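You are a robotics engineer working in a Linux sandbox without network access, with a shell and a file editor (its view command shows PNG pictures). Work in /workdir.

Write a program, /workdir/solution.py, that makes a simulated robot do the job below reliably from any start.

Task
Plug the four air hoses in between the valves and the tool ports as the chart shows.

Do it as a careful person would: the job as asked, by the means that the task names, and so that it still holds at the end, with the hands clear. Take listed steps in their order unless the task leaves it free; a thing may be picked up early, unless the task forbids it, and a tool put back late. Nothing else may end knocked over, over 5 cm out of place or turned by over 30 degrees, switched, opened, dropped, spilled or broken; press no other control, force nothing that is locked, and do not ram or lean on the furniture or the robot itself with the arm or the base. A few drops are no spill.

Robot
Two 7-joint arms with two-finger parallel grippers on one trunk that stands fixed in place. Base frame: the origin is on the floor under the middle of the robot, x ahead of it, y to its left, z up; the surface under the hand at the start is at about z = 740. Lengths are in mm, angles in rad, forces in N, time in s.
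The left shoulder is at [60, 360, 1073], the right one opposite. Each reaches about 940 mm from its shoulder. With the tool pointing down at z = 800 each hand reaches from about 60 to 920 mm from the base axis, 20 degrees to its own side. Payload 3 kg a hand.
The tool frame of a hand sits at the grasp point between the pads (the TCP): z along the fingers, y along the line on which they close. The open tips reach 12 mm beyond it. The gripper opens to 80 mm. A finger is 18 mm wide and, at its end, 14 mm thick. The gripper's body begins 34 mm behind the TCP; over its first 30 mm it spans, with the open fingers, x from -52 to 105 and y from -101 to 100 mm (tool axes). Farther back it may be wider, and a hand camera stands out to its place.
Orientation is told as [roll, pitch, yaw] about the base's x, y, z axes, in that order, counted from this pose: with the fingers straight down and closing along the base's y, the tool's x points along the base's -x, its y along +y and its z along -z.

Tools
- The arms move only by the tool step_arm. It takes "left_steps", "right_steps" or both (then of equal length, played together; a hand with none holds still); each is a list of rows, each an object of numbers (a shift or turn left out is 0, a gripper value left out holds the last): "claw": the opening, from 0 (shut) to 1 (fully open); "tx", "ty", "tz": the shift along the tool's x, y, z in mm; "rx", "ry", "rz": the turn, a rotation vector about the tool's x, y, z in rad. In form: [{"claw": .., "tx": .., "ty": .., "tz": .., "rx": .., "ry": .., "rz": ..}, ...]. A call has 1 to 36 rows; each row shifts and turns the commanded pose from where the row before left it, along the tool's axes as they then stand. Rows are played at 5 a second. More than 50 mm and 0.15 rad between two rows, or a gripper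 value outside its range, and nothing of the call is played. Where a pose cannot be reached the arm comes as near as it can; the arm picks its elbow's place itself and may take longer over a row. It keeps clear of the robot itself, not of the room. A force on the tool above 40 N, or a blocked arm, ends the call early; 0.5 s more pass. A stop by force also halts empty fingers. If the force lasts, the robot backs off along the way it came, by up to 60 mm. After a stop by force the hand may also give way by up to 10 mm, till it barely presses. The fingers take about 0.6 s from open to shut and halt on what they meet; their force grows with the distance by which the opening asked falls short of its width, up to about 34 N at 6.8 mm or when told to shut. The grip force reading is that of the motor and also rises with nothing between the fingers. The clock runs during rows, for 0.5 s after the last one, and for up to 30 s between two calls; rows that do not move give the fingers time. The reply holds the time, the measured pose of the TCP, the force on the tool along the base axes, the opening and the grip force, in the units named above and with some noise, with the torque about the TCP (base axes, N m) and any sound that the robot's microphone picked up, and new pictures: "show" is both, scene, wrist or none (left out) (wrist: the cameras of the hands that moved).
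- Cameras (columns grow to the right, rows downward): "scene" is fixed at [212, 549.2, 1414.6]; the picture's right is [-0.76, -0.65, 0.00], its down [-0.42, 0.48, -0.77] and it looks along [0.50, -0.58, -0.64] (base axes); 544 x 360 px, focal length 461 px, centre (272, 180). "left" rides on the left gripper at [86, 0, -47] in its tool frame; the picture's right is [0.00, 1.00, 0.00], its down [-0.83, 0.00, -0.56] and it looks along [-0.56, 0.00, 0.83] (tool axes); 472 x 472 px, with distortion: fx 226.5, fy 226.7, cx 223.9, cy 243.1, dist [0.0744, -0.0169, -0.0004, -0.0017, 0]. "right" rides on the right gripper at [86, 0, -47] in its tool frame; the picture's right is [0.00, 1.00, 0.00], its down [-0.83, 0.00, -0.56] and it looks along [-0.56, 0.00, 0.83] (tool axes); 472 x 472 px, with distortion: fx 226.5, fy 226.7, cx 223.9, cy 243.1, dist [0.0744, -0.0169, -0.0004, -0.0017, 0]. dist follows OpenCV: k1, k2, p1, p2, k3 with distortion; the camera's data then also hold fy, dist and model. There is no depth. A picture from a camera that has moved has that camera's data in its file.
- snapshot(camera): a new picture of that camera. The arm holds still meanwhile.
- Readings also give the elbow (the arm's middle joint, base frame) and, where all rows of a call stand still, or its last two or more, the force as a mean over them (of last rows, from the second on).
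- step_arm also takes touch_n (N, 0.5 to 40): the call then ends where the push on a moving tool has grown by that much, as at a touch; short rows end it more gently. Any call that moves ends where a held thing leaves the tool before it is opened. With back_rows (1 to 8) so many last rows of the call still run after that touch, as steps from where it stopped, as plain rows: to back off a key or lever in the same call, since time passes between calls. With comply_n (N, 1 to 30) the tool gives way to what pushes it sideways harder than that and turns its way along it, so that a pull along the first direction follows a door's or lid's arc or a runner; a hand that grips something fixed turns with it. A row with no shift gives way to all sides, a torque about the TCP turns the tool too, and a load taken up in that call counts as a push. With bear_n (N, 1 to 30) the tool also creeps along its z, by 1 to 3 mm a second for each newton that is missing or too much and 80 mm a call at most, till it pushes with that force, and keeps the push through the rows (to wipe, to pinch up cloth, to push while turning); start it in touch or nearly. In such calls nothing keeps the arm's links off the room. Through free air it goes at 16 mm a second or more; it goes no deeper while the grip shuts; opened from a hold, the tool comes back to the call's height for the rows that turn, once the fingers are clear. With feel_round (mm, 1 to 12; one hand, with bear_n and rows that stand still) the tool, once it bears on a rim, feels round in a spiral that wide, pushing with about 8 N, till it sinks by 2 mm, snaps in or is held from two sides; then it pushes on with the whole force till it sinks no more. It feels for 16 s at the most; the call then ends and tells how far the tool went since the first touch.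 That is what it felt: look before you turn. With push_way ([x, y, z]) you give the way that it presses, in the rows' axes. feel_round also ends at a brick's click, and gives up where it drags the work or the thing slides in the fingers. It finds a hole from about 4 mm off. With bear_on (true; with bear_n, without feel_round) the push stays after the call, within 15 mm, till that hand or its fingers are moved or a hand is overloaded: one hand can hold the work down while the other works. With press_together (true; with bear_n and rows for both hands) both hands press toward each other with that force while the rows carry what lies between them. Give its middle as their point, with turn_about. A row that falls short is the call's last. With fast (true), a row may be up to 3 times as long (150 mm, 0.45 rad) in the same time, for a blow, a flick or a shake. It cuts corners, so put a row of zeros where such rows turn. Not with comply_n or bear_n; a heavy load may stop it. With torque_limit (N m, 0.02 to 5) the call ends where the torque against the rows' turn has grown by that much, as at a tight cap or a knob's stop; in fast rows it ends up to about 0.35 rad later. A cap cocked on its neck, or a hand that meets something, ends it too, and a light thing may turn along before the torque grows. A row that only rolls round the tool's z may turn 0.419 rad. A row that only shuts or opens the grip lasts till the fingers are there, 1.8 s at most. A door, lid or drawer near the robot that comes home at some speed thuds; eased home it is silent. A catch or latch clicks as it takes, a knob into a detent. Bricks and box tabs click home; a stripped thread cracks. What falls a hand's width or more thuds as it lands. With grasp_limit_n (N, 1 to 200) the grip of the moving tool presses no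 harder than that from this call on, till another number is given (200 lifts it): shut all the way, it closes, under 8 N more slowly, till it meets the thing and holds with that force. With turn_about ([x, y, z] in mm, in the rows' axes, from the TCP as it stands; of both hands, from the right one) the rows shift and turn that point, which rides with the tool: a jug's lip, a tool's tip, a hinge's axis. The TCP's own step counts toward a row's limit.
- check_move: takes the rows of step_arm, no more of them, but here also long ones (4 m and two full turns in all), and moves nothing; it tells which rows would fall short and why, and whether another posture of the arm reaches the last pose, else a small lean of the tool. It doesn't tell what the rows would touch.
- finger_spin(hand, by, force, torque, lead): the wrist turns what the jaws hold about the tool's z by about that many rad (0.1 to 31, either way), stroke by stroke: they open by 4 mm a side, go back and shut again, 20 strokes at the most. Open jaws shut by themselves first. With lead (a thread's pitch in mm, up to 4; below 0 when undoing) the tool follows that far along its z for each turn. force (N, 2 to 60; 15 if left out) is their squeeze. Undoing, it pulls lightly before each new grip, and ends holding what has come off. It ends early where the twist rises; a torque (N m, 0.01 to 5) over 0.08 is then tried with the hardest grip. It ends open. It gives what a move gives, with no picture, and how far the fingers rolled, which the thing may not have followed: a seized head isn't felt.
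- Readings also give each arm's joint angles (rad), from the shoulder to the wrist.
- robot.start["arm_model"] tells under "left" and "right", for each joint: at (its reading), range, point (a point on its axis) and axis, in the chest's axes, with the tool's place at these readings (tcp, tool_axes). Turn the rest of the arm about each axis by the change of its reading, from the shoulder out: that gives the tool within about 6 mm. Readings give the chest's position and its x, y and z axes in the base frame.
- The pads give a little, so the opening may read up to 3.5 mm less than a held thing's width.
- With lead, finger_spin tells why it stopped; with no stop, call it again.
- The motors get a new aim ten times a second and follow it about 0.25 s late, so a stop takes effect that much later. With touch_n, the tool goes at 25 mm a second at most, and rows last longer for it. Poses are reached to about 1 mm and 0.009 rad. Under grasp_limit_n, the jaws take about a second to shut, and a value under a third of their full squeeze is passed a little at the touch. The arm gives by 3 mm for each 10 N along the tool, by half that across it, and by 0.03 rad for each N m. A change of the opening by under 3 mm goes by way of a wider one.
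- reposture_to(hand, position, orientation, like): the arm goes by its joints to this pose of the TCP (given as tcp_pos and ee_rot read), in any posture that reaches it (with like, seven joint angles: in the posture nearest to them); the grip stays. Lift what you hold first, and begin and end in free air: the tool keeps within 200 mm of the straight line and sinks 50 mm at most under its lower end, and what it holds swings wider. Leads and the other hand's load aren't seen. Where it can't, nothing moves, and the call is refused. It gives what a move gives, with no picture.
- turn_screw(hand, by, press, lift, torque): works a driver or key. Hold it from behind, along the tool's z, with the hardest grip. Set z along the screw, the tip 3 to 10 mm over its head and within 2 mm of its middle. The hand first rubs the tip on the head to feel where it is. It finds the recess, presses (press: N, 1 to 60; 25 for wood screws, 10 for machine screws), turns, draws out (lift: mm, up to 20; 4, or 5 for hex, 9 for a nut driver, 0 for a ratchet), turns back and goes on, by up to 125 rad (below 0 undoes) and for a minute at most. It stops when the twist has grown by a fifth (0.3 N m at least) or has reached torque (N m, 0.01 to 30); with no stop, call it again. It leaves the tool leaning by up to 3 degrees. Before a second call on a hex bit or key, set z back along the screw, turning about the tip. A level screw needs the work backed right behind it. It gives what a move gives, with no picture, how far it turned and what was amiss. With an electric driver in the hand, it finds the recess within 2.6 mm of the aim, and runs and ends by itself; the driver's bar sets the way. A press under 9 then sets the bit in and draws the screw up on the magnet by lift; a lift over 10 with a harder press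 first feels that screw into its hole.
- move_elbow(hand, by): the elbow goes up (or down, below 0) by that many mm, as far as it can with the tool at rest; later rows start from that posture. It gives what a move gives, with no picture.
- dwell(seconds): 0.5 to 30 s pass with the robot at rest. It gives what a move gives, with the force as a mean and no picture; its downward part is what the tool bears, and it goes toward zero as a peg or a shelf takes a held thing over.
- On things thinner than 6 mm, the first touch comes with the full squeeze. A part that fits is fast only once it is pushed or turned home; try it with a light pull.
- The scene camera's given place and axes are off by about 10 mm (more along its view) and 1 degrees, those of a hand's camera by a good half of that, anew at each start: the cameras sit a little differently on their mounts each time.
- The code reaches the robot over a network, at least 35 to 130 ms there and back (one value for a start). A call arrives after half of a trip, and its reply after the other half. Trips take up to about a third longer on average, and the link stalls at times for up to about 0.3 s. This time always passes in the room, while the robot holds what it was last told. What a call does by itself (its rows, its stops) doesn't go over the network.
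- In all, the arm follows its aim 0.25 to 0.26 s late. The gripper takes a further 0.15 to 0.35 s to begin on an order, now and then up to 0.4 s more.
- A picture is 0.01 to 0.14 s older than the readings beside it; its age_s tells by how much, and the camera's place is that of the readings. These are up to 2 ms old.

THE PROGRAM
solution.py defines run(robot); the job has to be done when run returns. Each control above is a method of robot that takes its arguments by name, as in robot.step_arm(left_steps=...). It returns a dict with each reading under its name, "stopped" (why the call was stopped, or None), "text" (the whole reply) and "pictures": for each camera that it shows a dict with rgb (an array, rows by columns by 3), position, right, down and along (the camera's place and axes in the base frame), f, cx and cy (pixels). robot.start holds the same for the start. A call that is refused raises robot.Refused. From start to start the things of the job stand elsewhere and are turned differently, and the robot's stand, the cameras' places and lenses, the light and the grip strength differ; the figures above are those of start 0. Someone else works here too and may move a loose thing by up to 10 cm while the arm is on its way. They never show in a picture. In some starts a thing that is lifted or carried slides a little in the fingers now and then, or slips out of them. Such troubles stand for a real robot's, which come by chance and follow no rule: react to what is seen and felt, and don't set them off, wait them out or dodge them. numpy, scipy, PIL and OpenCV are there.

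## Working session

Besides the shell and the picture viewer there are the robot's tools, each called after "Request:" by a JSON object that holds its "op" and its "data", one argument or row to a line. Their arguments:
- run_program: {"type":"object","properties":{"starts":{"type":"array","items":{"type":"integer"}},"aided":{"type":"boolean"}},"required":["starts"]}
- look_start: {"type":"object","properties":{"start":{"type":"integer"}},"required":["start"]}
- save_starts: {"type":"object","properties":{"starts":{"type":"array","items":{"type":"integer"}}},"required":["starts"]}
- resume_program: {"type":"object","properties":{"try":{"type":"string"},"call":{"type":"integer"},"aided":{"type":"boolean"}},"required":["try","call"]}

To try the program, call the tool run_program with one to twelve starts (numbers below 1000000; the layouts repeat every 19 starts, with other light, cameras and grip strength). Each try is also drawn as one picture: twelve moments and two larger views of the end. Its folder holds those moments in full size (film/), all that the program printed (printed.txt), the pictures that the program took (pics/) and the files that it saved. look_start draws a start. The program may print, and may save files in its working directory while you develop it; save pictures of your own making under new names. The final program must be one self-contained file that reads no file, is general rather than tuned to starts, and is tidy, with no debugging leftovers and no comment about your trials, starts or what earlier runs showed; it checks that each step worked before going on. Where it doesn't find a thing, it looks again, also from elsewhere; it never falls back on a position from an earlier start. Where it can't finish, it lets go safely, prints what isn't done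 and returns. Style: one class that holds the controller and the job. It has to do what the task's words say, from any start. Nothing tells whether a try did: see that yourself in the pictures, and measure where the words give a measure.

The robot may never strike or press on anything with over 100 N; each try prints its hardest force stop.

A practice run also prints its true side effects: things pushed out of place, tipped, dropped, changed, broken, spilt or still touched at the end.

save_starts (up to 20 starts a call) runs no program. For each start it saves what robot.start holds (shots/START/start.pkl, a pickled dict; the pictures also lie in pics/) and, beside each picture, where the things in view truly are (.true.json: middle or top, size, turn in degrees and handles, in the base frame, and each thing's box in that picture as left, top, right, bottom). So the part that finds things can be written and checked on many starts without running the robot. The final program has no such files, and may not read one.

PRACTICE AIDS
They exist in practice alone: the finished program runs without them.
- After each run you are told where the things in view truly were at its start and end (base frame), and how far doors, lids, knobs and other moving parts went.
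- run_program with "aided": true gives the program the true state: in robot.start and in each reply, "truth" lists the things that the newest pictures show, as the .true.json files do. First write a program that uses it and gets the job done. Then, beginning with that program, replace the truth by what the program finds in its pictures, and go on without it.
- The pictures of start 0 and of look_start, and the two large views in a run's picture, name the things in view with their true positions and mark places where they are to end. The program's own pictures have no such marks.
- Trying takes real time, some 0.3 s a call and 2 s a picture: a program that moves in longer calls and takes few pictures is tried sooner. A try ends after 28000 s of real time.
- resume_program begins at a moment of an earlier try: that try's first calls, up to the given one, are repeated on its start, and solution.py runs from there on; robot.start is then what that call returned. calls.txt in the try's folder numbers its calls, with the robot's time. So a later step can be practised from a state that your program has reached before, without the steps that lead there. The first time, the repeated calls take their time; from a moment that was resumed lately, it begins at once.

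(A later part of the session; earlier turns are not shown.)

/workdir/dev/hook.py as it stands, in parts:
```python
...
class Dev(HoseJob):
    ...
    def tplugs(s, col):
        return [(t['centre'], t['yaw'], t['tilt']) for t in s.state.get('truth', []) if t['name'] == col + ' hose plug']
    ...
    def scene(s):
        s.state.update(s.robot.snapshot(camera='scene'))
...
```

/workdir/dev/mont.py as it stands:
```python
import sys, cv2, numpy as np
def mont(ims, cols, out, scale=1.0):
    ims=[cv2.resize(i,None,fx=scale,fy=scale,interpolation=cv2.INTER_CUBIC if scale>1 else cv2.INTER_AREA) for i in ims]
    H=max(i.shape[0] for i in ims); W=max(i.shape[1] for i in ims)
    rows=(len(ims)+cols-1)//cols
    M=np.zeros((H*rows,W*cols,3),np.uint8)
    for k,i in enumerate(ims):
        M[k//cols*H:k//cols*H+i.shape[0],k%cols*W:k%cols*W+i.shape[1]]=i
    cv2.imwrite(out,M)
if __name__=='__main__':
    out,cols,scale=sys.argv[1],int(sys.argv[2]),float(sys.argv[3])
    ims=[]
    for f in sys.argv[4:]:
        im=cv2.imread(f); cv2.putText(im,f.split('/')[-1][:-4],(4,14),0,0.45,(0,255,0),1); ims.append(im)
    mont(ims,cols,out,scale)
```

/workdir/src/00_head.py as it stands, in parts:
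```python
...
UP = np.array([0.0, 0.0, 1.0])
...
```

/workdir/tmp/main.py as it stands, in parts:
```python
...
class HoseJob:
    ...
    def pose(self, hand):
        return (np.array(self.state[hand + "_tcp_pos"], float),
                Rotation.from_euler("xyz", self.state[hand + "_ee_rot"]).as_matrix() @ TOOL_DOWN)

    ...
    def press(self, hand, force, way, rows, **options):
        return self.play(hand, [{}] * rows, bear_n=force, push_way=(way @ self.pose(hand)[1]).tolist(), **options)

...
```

```bash
cd /workdir && cat src/50_hands.py src/60_plan.py src/70_job.py dev/hook.py dev/x2.py dev/mk.sh dev/lv.py
```

```text
    # ------------------------------------------------------------------ taking and plugging in

    def grasp_options(self, plug, angles, leans=(0,)):
        """Ways to take a plug by its sleeve, with how crowded each is."""
        options, level = [], abs(plug.direction[2]) < 0.7
        first = self.unit(UP - plug.direction * plug.direction[2] if level else np.cross([0, 1, 0], plug.direction))
        for roll, angle, lean in itertools.product((0, -12, 12, -25, 25) if level else range(0, 360, 10), angles, leans):
            side = Rotation.from_rotvec(plug.direction * np.radians(roll)).apply(first)
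            direction = plug.direction * np.cos(np.radians(lean)) + side * np.sin(np.radians(lean))
            centre, axes = plug.centre + TIP * (plug.direction - direction), self.frame(direction, side, angle)
            p = centre - 3.5 * direction + (5.0 if angle > 70 else 6.5) * self.unit(side - direction * (side @ direction))
            lowest = p[2] + 12 * axes[2, 2] - 9 * abs(axes[2, 0]) - (OPENING / 2 + 14) * abs(axes[2, 1])
            lift = max(0.0, self.table - lowest)
            if axes[2, 2] < -0.45 and abs(self.azimuth(axes) - 180) < 125 and lift < 3.5:
                options += [Record(plug=plug, pose=(p + lift * UP, axes), angle=angle, width=width, low=lowest < self.table + 2,
                                   cost=extra + 0.06 * lean + 0.5 * lift + (0.03 * abs(roll) if level else 0))
                            for width, extra in ((OPENING, 0.0), (26.0, 0.7))]
        for width in (OPENING, 26.0):
            chosen = [option for option in options if option.width == width]
            poses = [(option.pose[0] - back * option.pose[1][:, 2], option.pose[1]) for option in chosen for back in (0, 22, 50)]
            if poses:
                crowded = self.crowding(poses, width, held=None if level else plug.colour).reshape(-1, 3).max(1)
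                for option, cost in zip(chosen, crowded):
                    option.cost += cost
        return options

    def take(self, hand, option):
        """Takes the plug as planned. Returns how it sits in the fingers, or None if the arm cannot get there."""
        plug, (p, axes) = option.plug, option.pose
        self.use(hand)
        self.set_opening(hand, option.width)
        way = self.route(hand, (p - 50 * axes[:, 2], axes), onward=[option.pose])
        if way is None:
            return None
        self.move(hand, way, step=30)
        view = self.snap(hand)
        now = self.refine_plug([*plug.views, view, view], plug.colour, plug.centre, plug.direction, plug.lying)
        if self.certainty([view], now) < 0.28 or np.linalg.norm(now.centre - plug.centre) > 7:
            raise Trouble(f"the {plug.colour} plug is no longer where it was")
        p = p + (now.centre - plug.centre) * [1, 1, not option.low]
        if not self.creep(hand, p - 6 * axes[:, 2] + 2 * option.low * UP, axes, step=10):
            raise Trouble(f"the hand touched something on its way to the {plug.colour} plug")
        self.creep(hand, p + 3 * option.low * UP, axes, touch=4, step=2)
        if option.low and not self.creep(hand, p - 1.5 * UP, axes, touch=3, step=0.7):
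            self.play(hand, self.rows(hand, [(self.pose(hand)[0] + 0.5 * UP, axes)], 1, 0.1))
        if not 12 < self.set_opening(hand, 0) < 19.5:
            raise Trouble(f"the fingers missed the {plug.colour} plug")
        return self.usual_grip(plug.colour, option.angle, 7.3 if option.low else 6.5)

    @staticmethod
    def usual_grip(colour, angle=GRIP_ANGLE, beyond=6.5):
        a = np.radians(angle)
        direction, side = np.array([np.sin(a), 0, np.cos(a)]), np.array([np.cos(a), 0, -np.sin(a)])
        return Record(colour=colour, centre=3.5 * direction - beyond * side, direction=direction, angle=angle)

    def let_go(self, hand, width=27.0):
        self.set_opening(hand, width)
        p, axes = self.pose(hand)
        self.creep(hand, p - 55 * axes[:, 2], touch=10, step=10)

    def upright_pose(self, grip, tip, azimuth):
        """The pose of the hand that holds the plug upright with its tip there."""
        axes = self.leaning(azimuth, grip.angle)
        return tip - axes @ (grip.centre + TIP * grip.direction), axes

    def press(self, hand, force, way, rows, **options):
        return self.play(hand, [{}] * rows, bear_n=force, push_way=(way @ self.pose(hand)[1]).tolist(), **options)

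    def plug_in(self, hand, grip, key, azimuth):
        """From above the socket: feels the plug into it, presses it home and tries it with a light pull."""
        mouth = self.socket(*key)
        for shift in (0, 5, -5, 0):
            self.held_plug(hand, grip)
            aim = mouth + shift * self.heading(azimuth)
            self.creep(hand, *self.upright_pose(grip, aim + 4 * UP, azimuth), touch=4, step=4)
            rim = self.upright_pose(grip, aim, azimuth)[0]
            self.press(hand, 5, -UP, 4, feel_round=5)
            if rim[2] - self.pose(hand)[0][2] > 3:
                self.press(hand, 16, -UP, 8)
                home = self.pose(hand)[0]
                self.press(hand, 4, UP, 6)
                if self.pose(hand)[0][2] - home[2] < 5:
                    self.press(hand, 2, -UP, 4)
                    self.seated[key] = grip.colour
                    return
            self.creep(hand, np.r_[self.pose(hand)[0][:2], rim[2] + 10])
        raise Trouble(f"the {grip.colour} plug did not go into its socket")

    # ------------------------------------------------------------------ planning

    def ends(self, colour):
        """The sockets of a hose, a filled one first."""
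        return sorted(self.chart[colour].items(), key=lambda key: key not in self.seated)

    def standing_cost(self, colour, tips, azimuths, tilt=GRIP_ANGLE, margin=2.0):
        """For each place of an upright plug's tip and each azimuth, how crowded a hand that holds it is."""
        stances = [self.upright_pose(self.usual_grip(colour, tilt), np.zeros(3), azimuth) for azimuth in azimuths]
        return np.array([self.crowding([(tip + p - back * axes[:, 2], axes) for p, axes in stances for back in (0, 40)],
                                       27.0, margin, held=colour).reshape(-1, 2).max(1) for tip in tips])

    def socket_cost(self, colour, key, hand):
        return self.standing_cost(colour, [self.socket(*key) - 14 * UP], LEANS[hand])[0]

    def swing(self, colour, first, second, bearing):
        """How far a hose that leaves its first socket on this bearing turns on its way to the second."""
        mouth, mine = self.socket(*first), self.chart[colour]
        stops = [self.socket(*second)]
        for other in set(self.seated.values()) - {colour}:
            if (self.chart[other]["valve"] - mine["valve"]) * (self.chart[other]["port"] - mine["port"]) < 0:
                stops.insert(0, self.socket("valve", self.chart[other]["valve"]) + 60 * self.heading(180.0))
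        total = 0.0
        for stop in stops:
            total, bearing = total + self.wrap(self.bearing(stop - mouth) - bearing), self.bearing(stop - mouth)
        return total

    def finish_cost(self, colour, first, second, hand, bearing, azimuth):
        """The cost of taking a free end on that bearing from that azimuth; the last axis is for the lean at its socket."""
        bearing, azimuth = np.asarray(bearing)[..., None], np.asarray(azimuth)[..., None]
        twist = self.swing(colour, first, second, bearing) - (LEANS[hand] - azimuth)
        return (self.socket_cost(colour, second, hand) + TWIST * (twist / 90) ** 2 + 0.003 * abs(LEANS[hand] - azimuth)
                + np.cos(np.radians(azimuth - bearing)) ** 2)

    def level_spots(self, mouth):
        """Places round a socket where a plug can stand on its tip."""
        spots = mouth + np.stack(np.meshgrid(np.arange(-105, 106, 7.0), np.arange(-105, 106, 7.0), 0), -1).reshape(-1, 3)
        spots[:, 2] = self.ground(spots)
        rings = self.ground(spots[:, None] + 6 * self.heading(np.arange(0.0, 360, 45)))
        return spots[(abs(rings - spots[:, 2:]).max(1) < 1) & (self.ground(spots, 12) < spots[:, 2] + 1)
                     & (spots[:, 2] < mouth[2] - 5) & (np.linalg.norm((spots - mouth)[:, :2], axis=1) > 42)
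                     & (spots[:, 0] > self.blocks["valve"][0] - 25)]

    def plans(self, colour, hand, hang):
        """Which socket to fill first, from where, and where to stand the other end; best first.

        hang is where the other end hangs: beside the held one and towards the camera."""
        plans = []
        for first, second in itertools.permutations(self.ends(colour)):
            mouth, entry = self.socket(*first), self.socket_cost(colour, first, hand)
            leans, entry = LEANS[hand][entry < entry.min() + 3], entry[entry < entry.min() + 3]
            spots = self.level_spots(mouth)
            natural = mouth + hang[0] * self.heading(leans + 90) + hang[1] * self.heading(leans)
            pull = np.linalg.norm((spots[:, None] - natural)[..., :2], axis=2)
            near = np.argsort((pull + 10 * entry).min(1))[:45]
            spots, pull = spots[near], pull[near]
            under_hand = np.clip(((spots - mouth)[:, None] * self.heading(leans)).sum(2) - 8, 0, None)
            start = entry + (pull / 22) ** 2 + 0.05 * under_hand + TWIST * (self.swing(
                colour, first, second, leans + 90 * np.sign(hang[0])) / 90) ** 2
            self.seated[first] = colour
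            for helper in HANDS:
                regrasp = np.minimum(self.standing_cost(colour, spots, LEANS[helper], margin=3.0),
                                     1.5 + self.standing_cost(colour, spots, LEANS[helper], 32.0, 3.0))
                regrasp += self.finish_cost(colour, first, second, helper, self.bearing(spots - mouth)[:, None], LEANS[helper]).min(2)
                total = start + regrasp.min(1)[:, None] + 0.3 * (helper != hand)
                plans += [Record(cost=total[spot, i], key=first, azimuth=leans[i], spot=spots[spot], helper=helper,
                                 regrasp=LEANS[helper][regrasp[spot].argmin()]) for i, spot in enumerate(total.argmin(0))]
            del self.seated[first]
        return sorted(plans, key=lambda plan: plan.cost)

    # ------------------------------------------------------------------ the job

    def scan(self, hand):
        """Looks over the table on this hand's side. Returns the views and the loose plugs by colour."""
        middle = self.on_block("port", [0, SIDE[hand] * 320, 5])
        views = self.look(hand, middle, [(180 - SIDE[hand] * turn, tilt, distance) for turn, tilt, distance in (
            (0, -15, 310), (-35, -5, 310), (35, -10, 330), (0, 0, 380), (-60, 0, 350))], 2)
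        if not views:
            raise Trouble(f"the {hand} hand cannot look over its side of the table")
        found = {}
        for colour in set(COLOURS) - set(self.seated.values()):
            plugs = [plug for plug in self.find_plugs(views, colour, middle - [200, 200, -3], middle + [230, 240, 18], True)
                     if plug.score > 0.4][:2]
            if plugs:
                found[colour], self.side[colour] = plugs, hand
                self.lying[colour] = np.concatenate([self.hose_points(views, colour)] + [
                    [[*(plug.centre + s * plug.direction), radius, 1.0] for s, radius in ((-6, 8), (5, 8), (17, 9.5), (32, 5))]
                    for plug in plugs])
            elif self.side.get(colour) == hand:
                del self.side[colour]
                self.lying.pop(colour, None)
        return views, found

    def drag(self, hand, plug, goal, bearing, lift):
        """Takes a lying plug from above and lays it down at the goal."""
        for option in sorted(self.grasp_options(plug, (90, 75, 105)), key=lambda option: option.cost + abs(option.angle - 90) / 40)[:4]:
            if option.cost < 8 and self.take(hand, option):
                break
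        else:
            raise Trouble(f"the {plug.colour} plug cannot be taken where it lies")
        p, axes = self.pose(hand)
        axes_there = self.frame(self.heading(bearing), UP, option.angle)
        there = np.r_[goal[:2], self.table + 13.5] - 3.5 * self.heading(bearing)
        self.move(hand, [(p + lift * UP, axes), (there + lift * UP - 0.6 * (lift - 25) * self.heading(bearing), axes_there),
                         (there + 28 * UP, axes_there)], step=15)
        self.creep(hand, there, touch=3, step=3)
        self.let_go(hand, 30.0)

    def lanes(self, hand):
        """Places and bearings on the open table for a plug to lie."""
        return [(self.on_block("valve", [x, SIDE[hand] * y, 8]), bearing)
                for x in (10, 35) for y in range(190, 471, 20) for bearing in (160.0, 180.0, 200.0)]

    def make_room(self, hand, plug, twin):
        """Drags a plug, or first its twin, to where the tilted hand can take it."""
        others = {colour: points for colour, points in self.lying.items() if colour != plug.colour}
        self.lying, rated = others, []
        for place, bearing in self.lanes(hand):
            axes = self.frame(self.heading(bearing), UP, GRIP_ANGLE)
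            pose = (place + 8 * UP, axes)
            crowded = self.crowding([(pose[0] + 8 * UP, axes)], OPENING, 7.0)[0] + self.crowding([pose], 50.0)[0]
            rated.append((crowded + 0.01 * abs(place[1] - plug.centre[1]) + 0.01 * abs(self.wrap(bearing - self.bearing(plug.direction)))
                          + 0.005 * (place[0] - self.blocks["valve"][0]), place, bearing))
        _, place, bearing = min(rated, key=lambda item: item[0])
        if twin is not None:
            aside = self.heading(bearing + 90) * np.sign((twin.centre - plug.centre) @ self.heading(self.bearing(plug.direction) + 90))
            if (twin.centre - place) @ aside < 42:
                plug, place = twin, place + 72 * aside
        self.drag(hand, plug, place, bearing, 25.0)

    def pick_up(self, colour):
        """Takes one plug of a loose hose with the hand tilted. Returns the hand and its grip."""
        for attempt in range(7):
            hand = self.side.get(colour, HANDS[attempt % 2])
            views, found = self.scan(hand)
            if colour not in found:
                continue
            upper = [other for other in found if other != colour and attempt < 2 and sum(
                self.covers(view, other, colour) - 2 * self.covers(view, colour, other) for view in views) > 6]
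            if upper:
                away = np.sign(self.lying[upper[0]][:, 1].mean() - self.lying[colour][:, 1].mean() + 40 * SIDE[hand])
                plug = max(found[upper[0]], key=lambda plug: away * plug.centre[1])
                place = max((place for place, _ in self.lanes(hand)), key=lambda place: away * place[1] + place[0] / 10)
                self.drag(hand, plug, place, 180.0, 110.0)
                continue
            choices = []
            for plug in found[colour]:
                twin = next((other for other in found[colour] if other is not plug), None)
                hose = self.lying[colour][:, :3] - plug.centre
                side = np.sign(np.median(hose[np.linalg.norm(hose, axis=1) < 220] @ np.cross(UP, plug.direction)))
                option = min(self.grasp_options(plug, (GRIP_ANGLE,)), key=lambda option: option.cost, default=None)
                direct = (option is not None and option.cost < 2.5 and self.reachable(
                    hand, [(option.pose[0] - 50 * option.pose[1][:, 2], option.pose[1]), option.pose]))
                cost = self.plans(colour, hand, (55 * (side or 1), 5))[0].cost + (0.4 * option.cost if direct else 1.5)
                choices.append((cost, plug, twin, option if direct else None))
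            _, plug, twin, option = min(choices, key=lambda choice: choice[0])
            grip = option and self.take(hand, option)
            if grip:
                return hand, grip
            self.make_room(hand, plug, twin)
        raise Trouble(f"the {colour} hose could not be picked up")

    def dangling_tip(self, hand, grip):
        """Where the tip of the other end hangs, from the held tip: beside it, towards the camera and up."""
        view, (p, axes) = self.snap(hand), self.pose(hand)
        tip, azimuth = p + axes @ (grip.centre + TIP * grip.direction), self.azimuth(axes)
        for plug in self.find_plugs([view], grip.colour, tip - [115, 115, 70], tip + [115, 115, 15]):
            offset = plug.centre + TIP * plug.direction - tip
            hang = np.array([offset @ self.heading(azimuth + 90), offset @ self.heading(azimuth), offset[2]])
            if plug.score > 0.35 and plug.direction[2] < -0.7 and abs(hang[1]) < 60:
                return hang
        return None

    def load(self, grip, hang=None):
        """The held plug with its hose, and the end that hangs from it, as boxes in the tool frame."""
        boxes = [(grip.centre - 45 * grip.direction, (8, 8, 82), grip.angle)]
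        if hang is not None:
            side = np.cross([0, 1, 0], grip.direction)
            middle = grip.centre + (TIP - hang[2] - 90) * grip.direction + hang[1] * side - [0, hang[0], 0]
            boxes.append((middle, (12, 12, 90), grip.angle))
        return boxes

    def first_end(self, colour):
        hand, grip = self.pick_up(colour)
        self.lying.pop(colour, None)
        self.held_plug(hand, grip)
        p, axes = self.pose(hand)
        raised = self.leaning(self.azimuth(axes), grip.angle)
        self.move(hand, [(p + 30 * UP, axes), (p + 110 * UP, raised), (p + 180 * UP, raised)], step=15, turn=0.1)
        self.held_plug(hand, grip)
        hang = self.dangling_tip(hand, grip)
        if hang is None:
            raise Trouble(f"the other end of the {colour} hose is not in sight")

        def over_spot(height):
            beside = hang[0] * self.heading(plan.azimuth + 90) + hang[1] * self.heading(plan.azimuth)
            return np.r_[(plan.spot - beside)[:2], max(height - hang[2], mouth[2] + 9)]

        for plan in self.plans(colour, hand, hang)[:8]:
            mouth = self.socket(*plan.key)
            way = self.route(hand, self.upright_pose(grip, over_spot(mouth[2] + 45), plan.azimuth), load=self.load(grip, hang),
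                             onward=[self.upright_pose(grip, mouth - 14 * UP, plan.azimuth)], heights=(0, 30), held=colour)
            if way:
                break
        else:
            raise Trouble(f"no way was found for the {colour} hose")
        self.move(hand, way, step=20, turn=0.1)
        now = self.dangling_tip(hand, grip)
        hang = hang if now is None else now
        down = over_spot(plan.spot[2] - 25)
        self.move(hand, [self.upright_pose(grip, tip, plan.azimuth) for tip in (
            over_spot(mouth[2] + 15), down, np.r_[mouth[:2], max(down[2] - 10, mouth[2] + 10)])], step=7, touch_n=8)
        self.plug_in(hand, grip, plan.key, plan.azimuth)
        self.free_end[colour] = Record(centre=plan.spot + TIP * UP, direction=-UP, hand=plan.helper, azimuth=plan.regrasp)
        self.let_go(hand)

    def find_free_end(self, colour):
        last = self.free_end[colour]
        target = np.r_[last.centre[:2], self.table + 55]
        views = self.look(last.hand, target, [(last.azimuth + turn, 42, 225) for turn in (0, -28, 28, -50, 50, -75, 75)], 3, dip=16)
        for plug in self.find_plugs(views, colour, target - [90, 90, 47], target + [90, 90, 45]):
            if plug.score > 0.38 and all(np.linalg.norm((plug.centre - self.socket(*key))[:2]) > 12 for key in self.seated):
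                plug.hand, plug.azimuth = last.hand, last.azimuth
                self.free_end[colour] = plug
                return plug
        raise Trouble(f"the free end of the {colour} hose was not found")

    def second_end(self, colour):
        first, second = self.ends(colour)
        plug, mouth = self.find_free_end(colour), self.socket(*second)
        bearing, choices = self.bearing(plug.centre - self.socket(*first)), []
        options = self.grasp_options(plug, (GRIP_ANGLE,), (0, 8, 16))
        azimuths = np.array([self.azimuth(option.pose[1]) for option in options])
        for hand in HANDS:
            beyond = np.maximum(np.maximum(LEANS[hand][0] - azimuths, azimuths - LEANS[hand][-1]), 0)
            finish = self.finish_cost(colour, first, second, hand, bearing, azimuths)
            choices += [(option.cost + cost.min() + 0.08 * outside + 0.3 * (hand != plug.hand), hand, option, cost)
                        for option, cost, outside in zip(options, finish, beyond)]
        for _, hand, option, finish in sorted(choices, key=lambda choice: choice[0])[:10]:
            grip = option.cost < 10 and self.take(hand, option)
            if grip:
                break
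        else:
            raise Trouble(f"the free end of the {colour} hose cannot be taken")
        self.held_plug(hand, grip)
        p, axes = self.pose(hand)
        tip = p + axes @ (grip.centre + TIP * grip.direction)
        self.move(hand, [(p + 15 * UP, axes), self.upright_pose(grip, np.r_[tip[:2], mouth[2] + 25], self.azimuth(axes))], step=8, touch_n=8)
        self.held_plug(hand, grip)
        for azimuth in LEANS[hand][np.argsort(finish)[:4]]:
            way = self.route(hand, self.upright_pose(grip, mouth + 25 * UP, azimuth), load=self.load(grip), heights=(0, 30),
                             onward=[self.upright_pose(grip, mouth - 14 * UP, azimuth)], held=colour, limit=12.0)
            if way:
                break
        else:
            raise Trouble(f"no way was found for the free end of the {colour} hose")
        self.move(hand, way, step=12, turn=0.08)
        self.plug_in(hand, grip, second, azimuth)
        del self.free_end[colour]
        self.let_go(hand)

    def order(self):
        """Inner ports first, the furthest from the hose first: the hand needs the row beside a port free."""
        def rank(colour):
            port = self.chart[colour]["port"]
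            return port in (0, 3), port if self.side.get(colour) == "right" else 3 - port
        return sorted(COLOURS, key=rank)

    def run(self):
        self.survey()
        for hand in HANDS[::-1]:
            self.scan(hand)
        for colour in self.order():
            self.first_end(colour)
            self.second_end(colour)
        for hand in HANDS:
            self.rest(hand)


import pickle, time, traceback
np.set_printoptions(precision=1, suppress=True, linewidth=200)


class Dev(HoseJob):
    def __init__(s, robot):
        super().__init__(robot); s.log = []; s.tag = ''; s.t0 = time.time(); s.checks = 0; s.calls = 0
    def say(s, *a): print(f'[{s.state["clock"]:.0f}]', *a)
    def tplugs(s, col):
        return [(t['centre'], t['yaw'], t['tilt']) for t in s.state.get('truth', []) if t['name'] == col + ' hose plug']
    def snap(s, hand):
        v = super().snap(hand)
        import inspect
        s.log.append(dict(name=inspect.stack()[1].function + '/' + inspect.stack()[2].function, tag=s.tag, cam=hand, pic=s.state['pictures'][hand], st={k: x for k, x in s.state.items() if k not in ('pictures', 'arm_model')}, seated=dict(s.seated)))
        v.index = len(s.log) - 1
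        return v
    def reachable(s, hand, way):
        ok = super().reachable(hand, way); s.checks += 1
        return ok
    def play(s, hand, rows, **o):
        r = super().play(hand, rows, **o); s.calls += 1
        if 'bear_n' in o or r['stopped'] or r.get('heard'):
            s.say('   ', hand, {k: v for k, v in o.items() if k != 'push_way'}, s.pose(hand)[0], 'F', r[hand + '_contact_force'], r.get('heard') or '', (r['stopped'] or '')[:75])
        return r
    def held_plug(s, hand, grip):
        g = super().held_plug(hand, grip); p, R = s.pose(hand); s.log[-1]['grip'] = vars(grip)
        T = s.tplugs(grip.colour); msg = ''
        if T:
            c, yaw, tilt = min(T, key=lambda t: np.linalg.norm(t[0] - p)); msg = f'true mid {(np.array(c) - p) @ R} tilt {tilt}'
        s.say('   held', f'#{len(s.log)-1} w={s.state[hand + "_width"]} prior mid', grip.centre + 13.5 * grip.direction, round(grip.angle), 'fit', g.centre + 13.5 * g.direction, round(g.angle), f's={g.score:.2f}', msg)
        return g
    def scene(s):
        s.state.update(s.robot.snapshot(camera='scene'))
    def dump(s):
        pickle.dump(dict(log=s.log, mount=s.mount, blocks=s.blocks, table=s.table), open('log.pkl', 'wb'))
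        print('real', round(time.time() - s.t0), 'calls', s.calls, 'checks', s.checks, 'views', len(s.log))
    def scan(s, hand):
        V, F = super().scan(hand)
        s.say('scan', hand, f'#{V[0].index}', {c: [(p.centre[:2].round().tolist(), round(s.bearing(p.direction)), round(float(p.score), 2)) for p in P] for c, P in F.items()})
        return V, F
    def drag(s, hand, plug, goal, bearing, lift):
        s.say('drag', plug.colour, plug.centre, '->', goal, bearing, lift); super().drag(hand, plug, goal, bearing, lift)
    def take(s, hand, o):
        s.say('take', hand, o.plug.colour, o.pose[0], 'az', round(s.azimuth(o.pose[1])), 'tilt', round(np.degrees(np.arccos(-o.pose[1][2, 2]))), 'w', o.width, 'cost', round(o.cost, 1))
        return super().take(hand, o)
    def plans(s, colour, hand, hang):
        t = time.time(); P = super().plans(colour, hand, hang); p = P[0]
        s.say('  plan', colour, np.array(hang), round(p.cost, 1), p.key, p.azimuth, p.spot, p.helper, p.regrasp, f'{time.time()-t:.0f}s')
        return P
    def dangling_tip(s, hand, grip):
        h = super().dangling_tip(hand, grip); s.say('   hang', f'#{len(s.log)-1}', h, s.tplugs(grip.colour)); return h
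    def find_free_end(s, colour):
        p = super().find_free_end(colour); s.say('free', f'#{[v.index for v in p.views]}', p.centre + 13.5 * p.direction, p.direction.round(2).tolist(), round(p.score, 2), s.tplugs(colour)); return p
    def plug_in(s, hand, grip, key, az):
        s.say('plug_in', hand, grip.colour, key, az); s.scene(); super().plug_in(hand, grip, key, az); s.say('SEATED', grip.colour, key)


def run(robot):
    s = Dev(robot)
    try:
        s.run(); s.say('DONE')
    except Exception:
        print(traceback.format_exc()[-700:])
    s.scene(); s.dump()
#!/bin/bash
cd /workdir; cat src/*.py dev/hook.py "$@" > solution.py; python -c "import ast;ast.parse(open('solution.py').read())"
import sys,pickle; sys.path.insert(0,'/workdir/dev')
from mont import *
D=pickle.load(open(f'/workdir/runs/{sys.argv[1]}/log.pkl','rb')); L=D['log']
I=[int(a) for a in sys.argv[2:]]
if not I:
    for i,l in enumerate(L): print(i,l['name'],l['cam'],l['st']['clock'],l['tag'])
else:
    ims=[]
    for i in I:
        im=np.ascontiguousarray(L[i]['pic']['rgb'][::-1,::-1,::-1]); cv2.putText(im,str(i),(4,16),0,.6,(0,255,0),2); ims.append(im)
    mont(ims,min(len(ims),4 if len(ims)>6 else 3),'/workdir/tmp/m.png',0.8 if len(ims)>3 else 1)
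```

Request:
{"op": "run_program", "data": {
  "starts": [0],
  "aided": true
}}

```text
start 0: the program ran to its end; ended at 250 s after 169 calls; force stops 0; side effects: none; picture: runs/015_start0/film.png
truly, at the start (base frame, mm): blue air hose middle [722.0, -226.0, 762.0]; blue hose plug middle [600.0, -240.0, 748.0], turned -65.0 degrees; blue hose plug middle [623.0, -291.0, 748.0], turned -66.0 degrees; red air hose middle [784.0, 363.0, 744.0]; red hose plug middle [660.0, 347.0, 748.0], turned -70.0 degrees; red hose plug middle [680.0, 295.0, 748.0], turned -70.0 degrees; yellow air hose middle [788.0, 187.0, 744.0]; yellow hose plug middle [667.0, 218.0, 748.0], turned -91.0 degrees; yellow hose plug middle [666.0, 162.0, 748.0], turned -91.0 degrees; black air hose middle [843.0, -272.0, 744.0]; black hose plug middle [720.0, -253.0, 748.0], turned -86.0 degrees; black hose plug middle [724.0, -309.0, 748.0], turned -86.0 degrees
truly, at the end (base frame, mm): blue air hose middle [713.0, -4.0, 916.0]; blue hose plug middle [654.0, 40.0, 804.0], turned -34.0 degrees; blue hose plug middle [764.0, -12.0, 796.0], turned -37.0 degrees; red air hose middle [784.0, 363.0, 744.0]; red hose plug middle [660.0, 347.0, 748.0], turned -70.0 degrees; red hose plug middle [680.0, 295.0, 748.0], turned -70.0 degrees; yellow air hose middle [788.0, 187.0, 744.0]; yellow hose plug middle [667.0, 218.0, 748.0], turned -91.0 degrees; yellow hose plug middle [666.0, 162.0, 748.0], turned -91.0 degrees; black air hose middle [843.0, -272.0, 744.0]; black hose plug middle [720.0, -253.0, 748.0], turned -86.0 degrees; black hose plug middle [724.0, -309.0, 748.0], turned -86.0 degrees
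 row 4 (right hand): it sank and bears again, or is held from two
[151]     right {'bear_n': 16} [760.3 -16.9 812.6] F [-4.4, -0.7, 13.0] snap 
[153]     right {'bear_n': 4} [760.5 -16.8 812.7] F [-1.2, -1.5, -7.8]  
[154]     right {'bear_n': 2} [760.4 -16.8 812.7] F [-5.3, -2.2, 3.9]  
[154] SEATED blue ('port', 1)
[184] free #[21, 22, 23] [728.7  18.5 788.1] [0.07, -0.04, -1.0] 0.81 [([729.0, 18.0, 788.0], -36.0, 6), ([764.0, -12.0, 796.0], -37.0, 2)]
[184] take left blue [727.7  19.8 805.5] az 78 tilt 42 w 36.0 cost 0.5
[200]    held #25 w=14.8 prior mid [ 8.3  0.  16.2] 48 fit [ 7.3  1.1 16.1] 40 s=0.34 true mid [ 8.6 -0.1 15.6] tilt 4
[204]    held #26 w=14.8 prior mid [ 8.3  0.  16.2] 48 fit [ 9.9  0.5 14.2] 41 s=0.37 true mid [ 8.4 -0.6 15.2] tilt 5
[207] plug_in left blue ('valve', 0) 80.0
[208]    held #27 w=14.8 prior mid [ 8.3  0.  16.2] 48 fit [ 8.2  1.  15.3] 42 s=0.39 true mid [ 8.  -0.2 15.7] tilt 5
[217]     left {'bear_n': 5, 'feel_round': 5} [653.4  48.  819.2] F [-0.5, -0.2, 0.9]  stopped in row 4 (left hand): it sank and bears again, or is held from two 
[219]     left {'bear_n': 16} [653.5  48.1 817.5] F [-3.2, 0.4, 15.5]  
[221]     left {'bear_n': 4} [653.1  48.1 821.4] F [0.2, 1.3, -2.8]  
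[222]     left {'bear_n': 2} [653.4  47.9 820.8] F [-0.5, 0.3, 2.1]  
[222] SEATED blue ('valve', 0)
[240] scan right #28 {'black': [([737.0, -307.0], 182, 0.64), ([733.0, -251.0], 182, 0.64)]}
[240]   plan black [-55.   5.] 0.5 ('port', 2) 290.0 [ 715.9 -108.8  763.8] right 250.0 2s
[240]   plan black [55.  5.] 0.2 ('valve', 3) 280.0 [ 715.8 -132.9  763.8] right 280.0 2s
[240] drag black [ 737.  -307.3  747.2] -> [ 591.6 -327.4  747.8] 160.0 25.0
[240] take right black [ 740.5 -307.1  752.2] az 182 tilt 0 w 36.0 cost 0.0

  File "solution.py", line 1149, in drag
    s.say('drag', plug.colour, plug.centre, '->', goal, bearing, lift); super().drag(hand, plug, goal, bearing, lift)
                                                                        ~~~~~~~~~~~~^^^^^^^^^^^^^^^^^^^^^^^^^^^^^^^^^
  File "solution.py", line 925, in drag
    if option.cost < 8 and self.take(hand, option):
                           ~~~~~~~~~^^^^^^^^^^^^^^
  File "solution.py", line 1152, in take
    return super().take(hand, o)
           ~~~~~~~~~~~~^^^^^^^^^
  File "solution.py", line 779, in take
    raise Trouble(f"the {plug.colour} plug is no longer where it was")
<run_path>.Trouble: the black plug is no longer where it was

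real 212 calls 96 checks 33 views 31
```

```bash
cd /workdir && cat runs/015_start0/printed.txt | head -60; python dev/lv.py 015_start0; tail -30 runs/015_start0/calls.txt | cut -c1-200
```

```text
[58] scan right #9 {'black': [([738.0, -308.0], 185, 0.67), ([734.0, -251.0], 182, 0.47)], 'blue': [([635.0, -286.0], 205, 0.74), ([612.0, -234.0], 204, 0.72)]}
[72] scan left #11 {'yellow': [([680.0, 162.0], 181, 0.78), ([681.0, 218.0], 180, 0.75)], 'black': [([947.0, 212.0], 160, 0.49)], 'red': [([673.0, 351.0], 200, 0.73), ([692.0, 299.0], 201, 0.71)]}
[86] scan right #13 {'black': [([737.0, -307.0], 183, 0.63), ([733.0, -251.0], 182, 0.46)], 'blue': [([611.0, -234.0], 203, 0.76), ([635.0, -286.0], 205, 0.75)]}
[86]   plan blue [55.  5.] 0.7 ('valve', 0) 290.0 [715.5  54.4 763.8] left 100.0 6s
[86]   plan blue [55.  5.] 0.7 ('valve', 0) 290.0 [715.5  54.4 763.8] left 100.0 5s
[86] take right blue [ 638.  -284.5  754.8] az 205 tilt 40 w 36.0 cost 0.0
[111]     right {'touch_n': 3} [ 637.3 -284.6  755.4] F [-0.2, 0.2, -0.2]  stopped in row 7 (right hand): the force on the tool changed by as much as 
[114]    held #16 w=14.9 prior mid [ 7.7  0.  16.8] 48 fit [ 2.9 -0.8 18.2] 42 s=0.35 true mid [ 7.2  0.3 15.8] tilt 90
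[121]    held #17 w=14.8 prior mid [ 7.7  0.  16.8] 48 fit [ 4.5  0.5 18.1] 46 s=0.42 true mid [ 8.1  0.6 15.9] tilt 2
[122]    hang #18 [-39.5  13.2 -53.4] [([615.0, -247.0, 863.0], -65.0, 15), ([644.0, -282.0, 918.0], -62.0, 2)]
[122]   plan blue [-39.5  13.2 -53.4] 1.1 ('port', 1) 230.0 [722.8   9.4 763.8] left 110.0 5s
[133]    hang #19 [-35.2  21.2 -52.2] [([721.0, 14.0, 855.0], -39.0, 15), ([761.0, -6.0, 910.0], -38.0, 3)]
[140] plug_in right blue ('port', 1) 230.0
[141]    held #20 w=14.8 prior mid [ 7.7  0.  16.8] 48 fit [ 6.2  0.2 17.2] 48 s=0.40 true mid [ 7.3  0.2 16.3] tilt 2
[149]     right {'bear_n': 5, 'feel_round': 5} [760.9 -16.3 817.7] F [-0.3, 0.8, -0.4]  stopped in row 4 (right hand): it sank and bears again, or is held from two
[151]     right {'bear_n': 16} [760.3 -16.9 812.6] F [-4.4, -0.7, 13.0] snap 
[153]     right {'bear_n': 4} [760.5 -16.8 812.7] F [-1.2, -1.5, -7.8]  
[154]     right {'bear_n': 2} [760.4 -16.8 812.7] F [-5.3, -2.2, 3.9]  
[154] SEATED blue ('port', 1)
[184] free #[21, 22, 23] [728.7  18.5 788.1] [0.07, -0.04, -1.0] 0.81 [([729.0, 18.0, 788.0], -36.0, 6), ([764.0, -12.0, 796.0], -37.0, 2)]
[184] take left blue [727.7  19.8 805.5] az 78 tilt 42 w 36.0 cost 0.5
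[200]    held #25 w=14.8 prior mid [ 8.3  0.  16.2] 48 fit [ 7.3  1.1 16.1] 40 s=0.34 true mid [ 8.6 -0.1 15.6] tilt 4
[204]    held #26 w=14.8 prior mid [ 8.3  0.  16.2] 48 fit [ 9.9  0.5 14.2] 41 s=0.37 true mid [ 8.4 -0.6 15.2] tilt 5
[207] plug_in left blue ('valve', 0) 80.0
[208]    held #27 w=14.8 prior mid [ 8.3  0.  16.2] 48 fit [ 8.2  1.  15.3] 42 s=0.39 true mid [ 8.  -0.2 15.7] tilt 5
[217]     left {'bear_n': 5, 'feel_round': 5} [653.4  48.  819.2] F [-0.5, -0.2, 0.9]  stopped in row 4 (left hand): it sank and bears again, or is held from two 
[219]     left {'bear_n': 16} [653.5  48.1 817.5] F [-3.2, 0.4, 15.5]  
[221]     left {'bear_n': 4} [653.1  48.1 821.4] F [0.2, 1.3, -2.8]  
[222]     left {'bear_n': 2} [653.4  47.9 820.8] F [-0.5, 0.3, 2.1]  
[222] SEATED blue ('valve', 0)
[240] scan right #28 {'black': [([737.0, -307.0], 182, 0.64), ([733.0, -251.0], 182, 0.64)]}
[240]   plan black [-55.   5.] 0.5 ('port', 2) 290.0 [ 715.9 -108.8  763.8] right 250.0 2s
[240]   plan black [55.  5.] 0.2 ('valve', 3) 280.0 [ 715.8 -132.9  763.8] right 280.0 2s
[240] drag black [ 737.  -307.3  747.2] -> [ 591.6 -327.4  747.8] 160.0 25.0
[240] take right black [ 740.5 -307.1  752.2] az 182 tilt 0 w 36.0 cost 0.0

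  File "solution.py", line 1149, in drag
    s.say('drag', plug.colour, plug.centre, '->', goal, bearing, lift); super().drag(hand, plug, goal, bearing, lift)
                                                                        ~~~~~~~~~~~~^^^^^^^^^^^^^^^^^^^^^^^^^^^^^^^^^
  File "solution.py", line 925, in drag
    if option.cost < 8 and self.take(hand, option):
                           ~~~~~~~~~^^^^^^^^^^^^^^
  File "solution.py", line 1152, in take
    return super().take(hand, o)
           ~~~~~~~~~~~~^^^^^^^^^
  File "solution.py", line 779, in take
    raise Trouble(f"the {plug.colour} plug is no longer where it was")
<run_path>.Trouble: the black plug is no longer where it was

real 212 calls 96 checks 33 views 31
0 look/survey left 8.2 
1 look/survey left 11.5 
2 look/survey left 16.3 
3 look/survey left 20.3 
4 look/survey right 31.5 
5 look/survey right 34.8 
6 look/survey right 39.6 
7 look/survey right 43.6 
8 look/survey right 50.0 
9 look/scan right 55.2 
10 look/scan right 58.5 
11 look/scan left 68.8 
12 look/scan left 72.0 
13 look/scan right 83.0 
14 look/scan right 86.2 
15 take/take right 105.0 
16 held_plug/held_plug right 114.4 
17 held_plug/held_plug right 121.0 
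18 dangling_tip/dangling_tip right 122.1 
19 dangling_tip/dangling_tip right 133.3 
20 held_plug/held_plug right 140.7 
21 look/find_free_end left 176.8 
22 look/find_free_end left 179.7 
23 look/find_free_end left 184.5 
24 take/take left 192.6 
25 held_plug/held_plug left 200.4 
26 held_plug/held_plug left 203.9 
27 held_plug/held_plug left 207.6 
28 look/scan right 236.8 
29 look/scan right 240.0 
30 take/take right 250.0 
140 206.7 s snapshot
141 207.6 s step_arm
142 207.7 s snapshot
143 209.5 s step_arm
144 210.2 s step_arm
145 216.9 s step_arm
146 219.0 s step_arm
147 220.8 s step_arm
148 222.1 s step_arm
149 223.4 s step_arm
150 226.2 s step_arm
151 226.9 s step_arm
152 227.1 s check_move
153 231.2 s step_arm
154 232.4 s reposture_to
155 232.5 s check_move
156 235.9 s step_arm
157 236.8 s step_arm
158 236.8 s snapshot
159 236.9 s check_move
160 239.1 s step_arm
161 240.0 s step_arm
162 240.1 s snapshot
163 240.6 s check_move
164 246.9 s step_arm
165 246.9 s check_move
166 249.1 s step_arm
167 250.0 s step_arm
168 250.1 s snapshot
169 250.2 s snapshot
```

View /workdir/runs/015_start0/film.png

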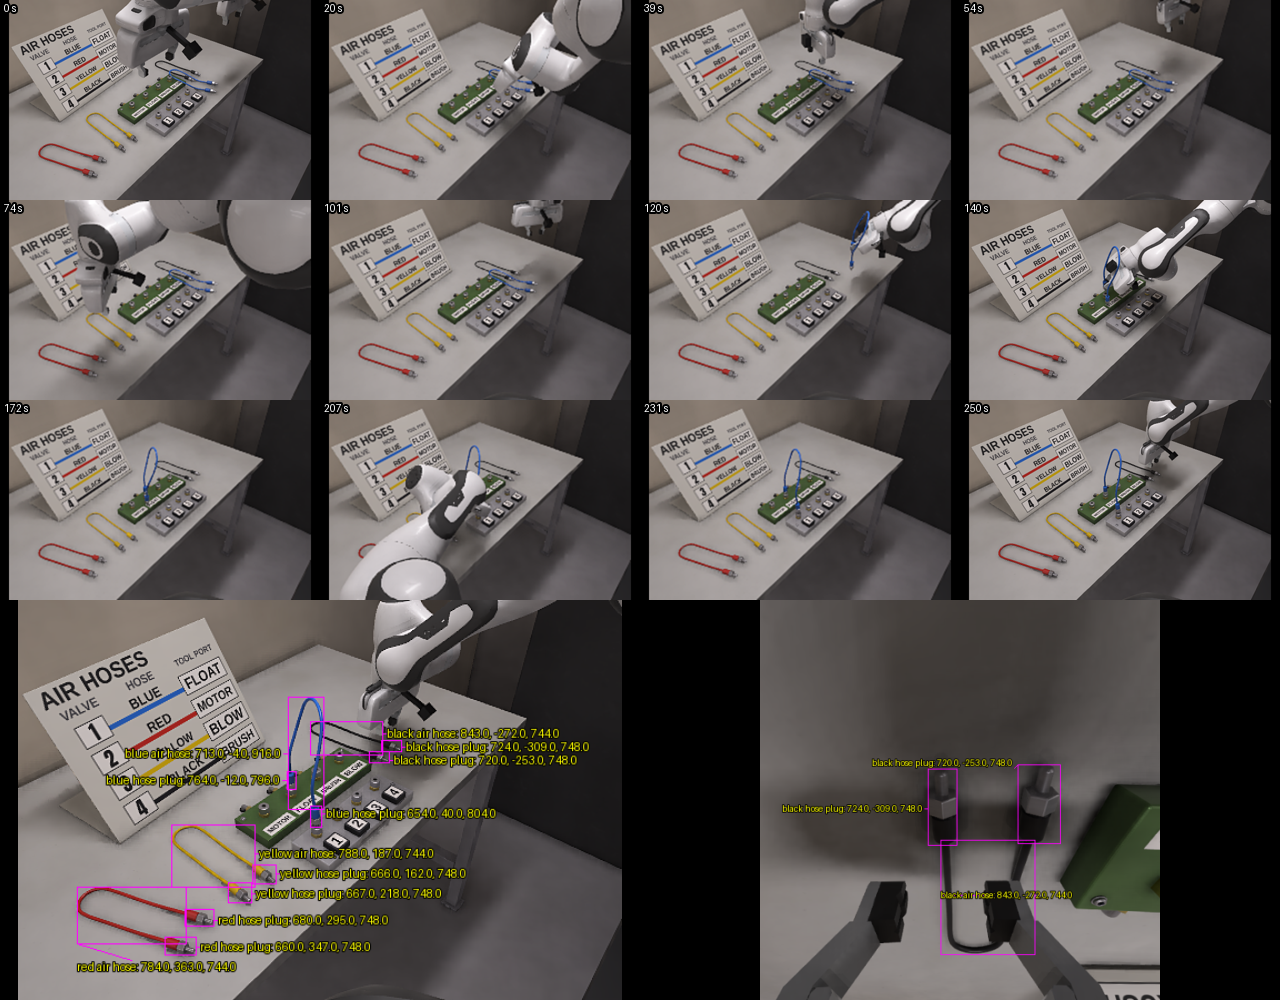

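```bash
cd /workdir && python dev/lv.py 015_start0 15 17 19 24 27 30 && cat dev/off.py
```

```text
import sys,pickle,glob,time,types,numpy as np,cv2
sys.path.insert(0,'/workdir/dev')
from mont import mont
np.set_printoptions(precision=2,suppress=True,linewidth=200)
src=''.join(open(f).read() for f in sorted(glob.glob('/workdir/src/*.py')))
open('/workdir/tmp/main.py','w').write(src); sys.path.insert(0,'/workdir/tmp')
from main import *
def job(k=0):
    S=pickle.load(open(f'/workdir/shots/{k%19}/start.pkl','rb'))
    return HoseJob(types.SimpleNamespace(start=S)),S
from base import rpy2R
def mk(j,l):
    v=j.make_view(l['cam'],l['pic']); h=l['cam']
    v.tool=(np.array(l['st'][h+'_tcp_pos']),rpy2R(l['st'][h+'_ee_rot'])); v.width=l['st'][h+'_width']; return v
def tplugs(truth,col):
    out=[]
    for t in truth:
        if t['name']==col+' hose plug':
            a=np.radians(t['yaw']-90); e=np.radians(t['tilt'])
            d=np.array([np.cos(a)*np.sin(e),np.sin(a)*np.sin(e),-np.cos(e)])
            out.append((np.array(t['centre'])-13.5*d,d))
    return out
def draw(j,v,im,c,d,col=(0,255,0),sc=1):
    n=j.unit(np.cross(d,c-v.p))
    for s0,s1,r in ((-10.5,10.5,7.5),(10.5,23.5,8.6),(23.5,37.5,3.5)):
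        P=j.project(v,np.array([c+s0*d+r*n,c+s1*d+r*n,c+s1*d-r*n,c+s0*d-r*n]))
        cv2.polylines(im,[np.round(((P+.5)*sc-.5)*8).astype(np.int32)],True,col,1,cv2.LINE_AA,3)
def cmp(p,T):
    if not T: return 'no truth'
    c,d=min(T,key=lambda t:np.linalg.norm(t[0]-p.centre))
    return f'{p.score:.2f} e={np.round(p.centre-c,1)} a={np.degrees(np.arccos(np.clip(d@p.direction,-1,1))):.0f}'
```

View /workdir/tmp/m.png

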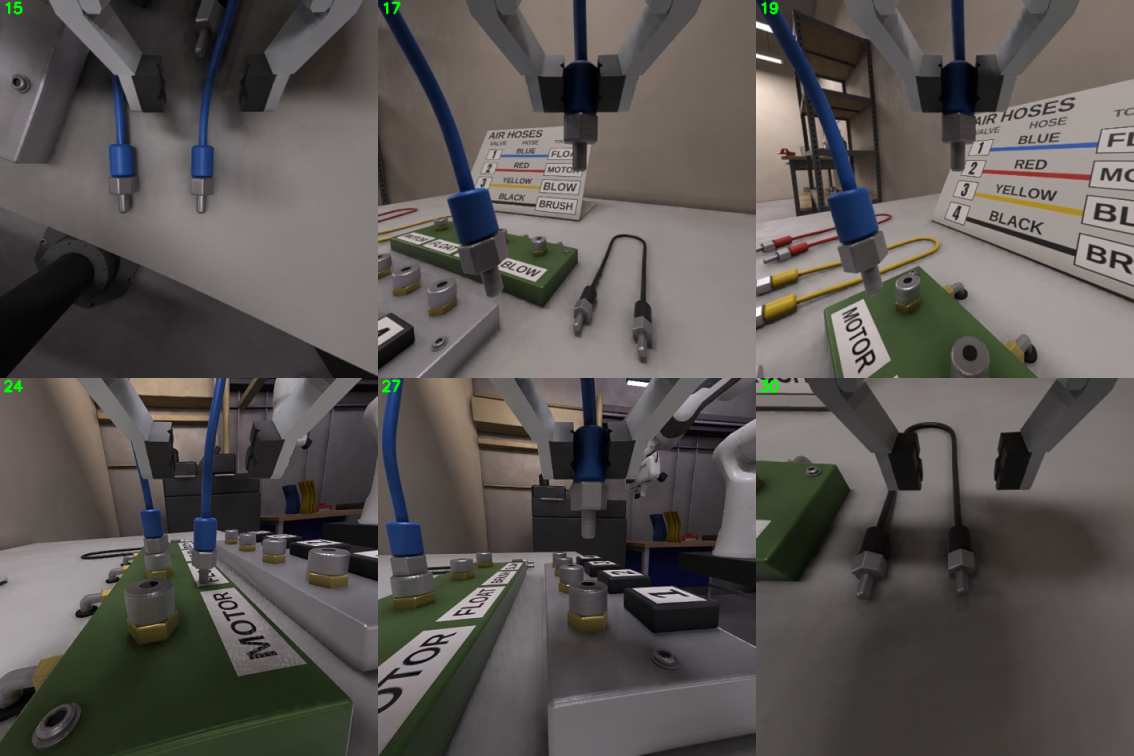

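```bash
cd /workdir && cat > dev/x3.py <<'EOF'

def run(robot):
    s = Dev(robot)
    print(s.pose('left')[0], s.tplugs('blue'))
    for f in (16, 18, 20, 23, 26, 30):
        r = s.press('left', f, -UP, 6); s.scene(); print(f, s.tplugs('blue'), r['left_moment'])
        if r.get('heard'): break
    print(r['text'])
    s.press('left', 4, UP, 6); s.scene(); print(s.tplugs('blue'))
    s.press('left', 8, UP, 6); s.scene(); print(s.tplugs('blue'))
EOF
dev/mk.sh dev/x3.py
```

```text
(no output)
```

Request:
{"op": "resume_program", "data": {
  "try": "runs/015_start0",
  "call": 146,
  "aided": true
}}

```text
start 0: the program ran to its end; ended at 230 s after 12 calls; force stops 0; side effects: ah blue a is still touched; picture: runs/016_start0/film.png
truly, at the start (base frame, mm): blue air hose middle [722.0, -226.0, 762.0]; blue hose plug middle [600.0, -240.0, 748.0], turned -65.0 degrees; blue hose plug middle [623.0, -291.0, 748.0], turned -66.0 degrees; red air hose middle [784.0, 363.0, 744.0]; red hose plug middle [660.0, 347.0, 748.0], turned -70.0 degrees; red hose plug middle [680.0, 295.0, 748.0], turned -70.0 degrees; yellow air hose middle [788.0, 187.0, 744.0]; yellow hose plug middle [667.0, 218.0, 748.0], turned -91.0 degrees; yellow hose plug middle [666.0, 162.0, 748.0], turned -91.0 degrees; black air hose middle [843.0, -272.0, 744.0]; black hose plug middle [720.0, -253.0, 748.0], turned -86.0 degrees; black hose plug middle [724.0, -309.0, 748.0], turned -86.0 degrees
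truly, at the end (base frame, mm): blue air hose middle [706.0, 0.0, 913.0]; blue hose plug middle [652.0, 41.0, 797.0], turned -36.0 degrees; red air hose middle [784.0, 363.0, 744.0]; red hose plug middle [660.0, 347.0, 748.0], turned -70.0 degrees; red hose plug middle [680.0, 295.0, 748.0], turned -70.0 degrees; yellow air hose middle [788.0, 187.0, 744.0]; yellow hose plug middle [667.0, 218.0, 748.0], turned -91.0 degrees; yellow hose plug middle [666.0, 162.0, 748.0], turned -91.0 degrees; black air hose middle [843.0, -272.0, 744.0]; black hose plug middle [720.0, -253.0, 748.0], turned -86.0 degrees; black hose plug middle [724.0, -309.0, 748.0], turned -86.0 degrees; hose chart middle [1041.0, 81.0, 873.0], turned -85.0 degrees
[653.4  47.8 817.3] [([652.0, 42.0, 801.0], -36.0, 5), ([764.0, -12.0, 796.0], -37.0, 1)]
[221]     left {'bear_n': 16} [653.4  47.8 817. ] F [-3.6, 0.3, 15.6]  
16 [([652.0, 42.0, 801.0], -36.0, 5), ([764.0, -12.0, 796.0], -37.0, 1)] [0.0, 0.13, -0.04]
[223]     left {'bear_n': 18} [653.6  48.1 816.6] F [-3.5, 0.7, 16.6]  
18 [([652.0, 42.0, 800.0], -36.0, 5), ([764.0, -12.0, 796.0], -37.0, 1)] [0.02, 0.15, -0.04]
[224]     left {'bear_n': 20} [653.3  47.8 815. ] F [-2.6, 1.3, 17.2]  
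20 [([652.0, 42.0, 798.0], -36.0, 5), ([764.0, -12.0, 796.0], -37.0, 1)] [0.06, 0.14, -0.02]
[226]     left {'bear_n': 23} [653.4  47.7 812.8] F [-5.5, 1.8, 22.9] snap 
23 [([652.0, 41.0, 796.0], -36.0, 5), ([764.0, -12.0, 796.0], -37.0, 1)] [0.17, 0.15, -0.02]
clock: 226.2
left_tcp_pos: [653.4, 47.7, 812.8]
left_ee_rot: [0.011, -0.843, -1.766]
left_contact_force: [-5.5, 1.8, 22.9]
left_mean force: [-4.45, 1.29, 20.82]
left_moment: [0.17, 0.15, -0.02]
left_width: 14.8
left_finger_force: 33.7
left_joint angles: [2.442, -1.518, -1.918, 1.754, -0.735, 0.703, -1.236]
left_elbow: [354.6, 504.9, 1059.7]
right_tcp_pos: [289.6, -579.8, 969.7]
right_ee_rot: [0.0, 0.002, -0.005]
right_contact_force: [0.0, -0.2, 1.0]
right_mean force: [-0.03, -0.33, 0.0]
right_moment: [0.03, 0.0, 0.04]
right_width: 27.1
right_finger_force: 0.0
right_joint angles: [-0.138, -0.712, -0.702, 2.885, -0.56, 0.923, -0.34]
right_elbow: [-104.5, -393.3, 1353.4]
left joints allow a turn about the tool's z of: [2.443, -4.014]
chest position: [-0.8, 0.0, 1072.9]
chest axes: [[1.0, 0.0, 0.0006], [0.0, 1.0, 0.0], [-0.0006, 0.0, 1.0]]
heard: snap
[228]     left {'bear_n': 4} [653.3  47.4 813. ] F [0.9, -0.3, -8.3]  
[([652.0, 41.0, 797.0], -36.0, 4), ([764.0, -12.0, 796.0], -37.0, 1)]
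[230]     left {'bear_n': 8} [653.3  47.4 813. ] F [-0.8, 1.5, -8.2]  
[([652.0, 41.0, 797.0], -36.0, 4), ([764.0, -12.0, 796.0], -37.0, 1)]
```

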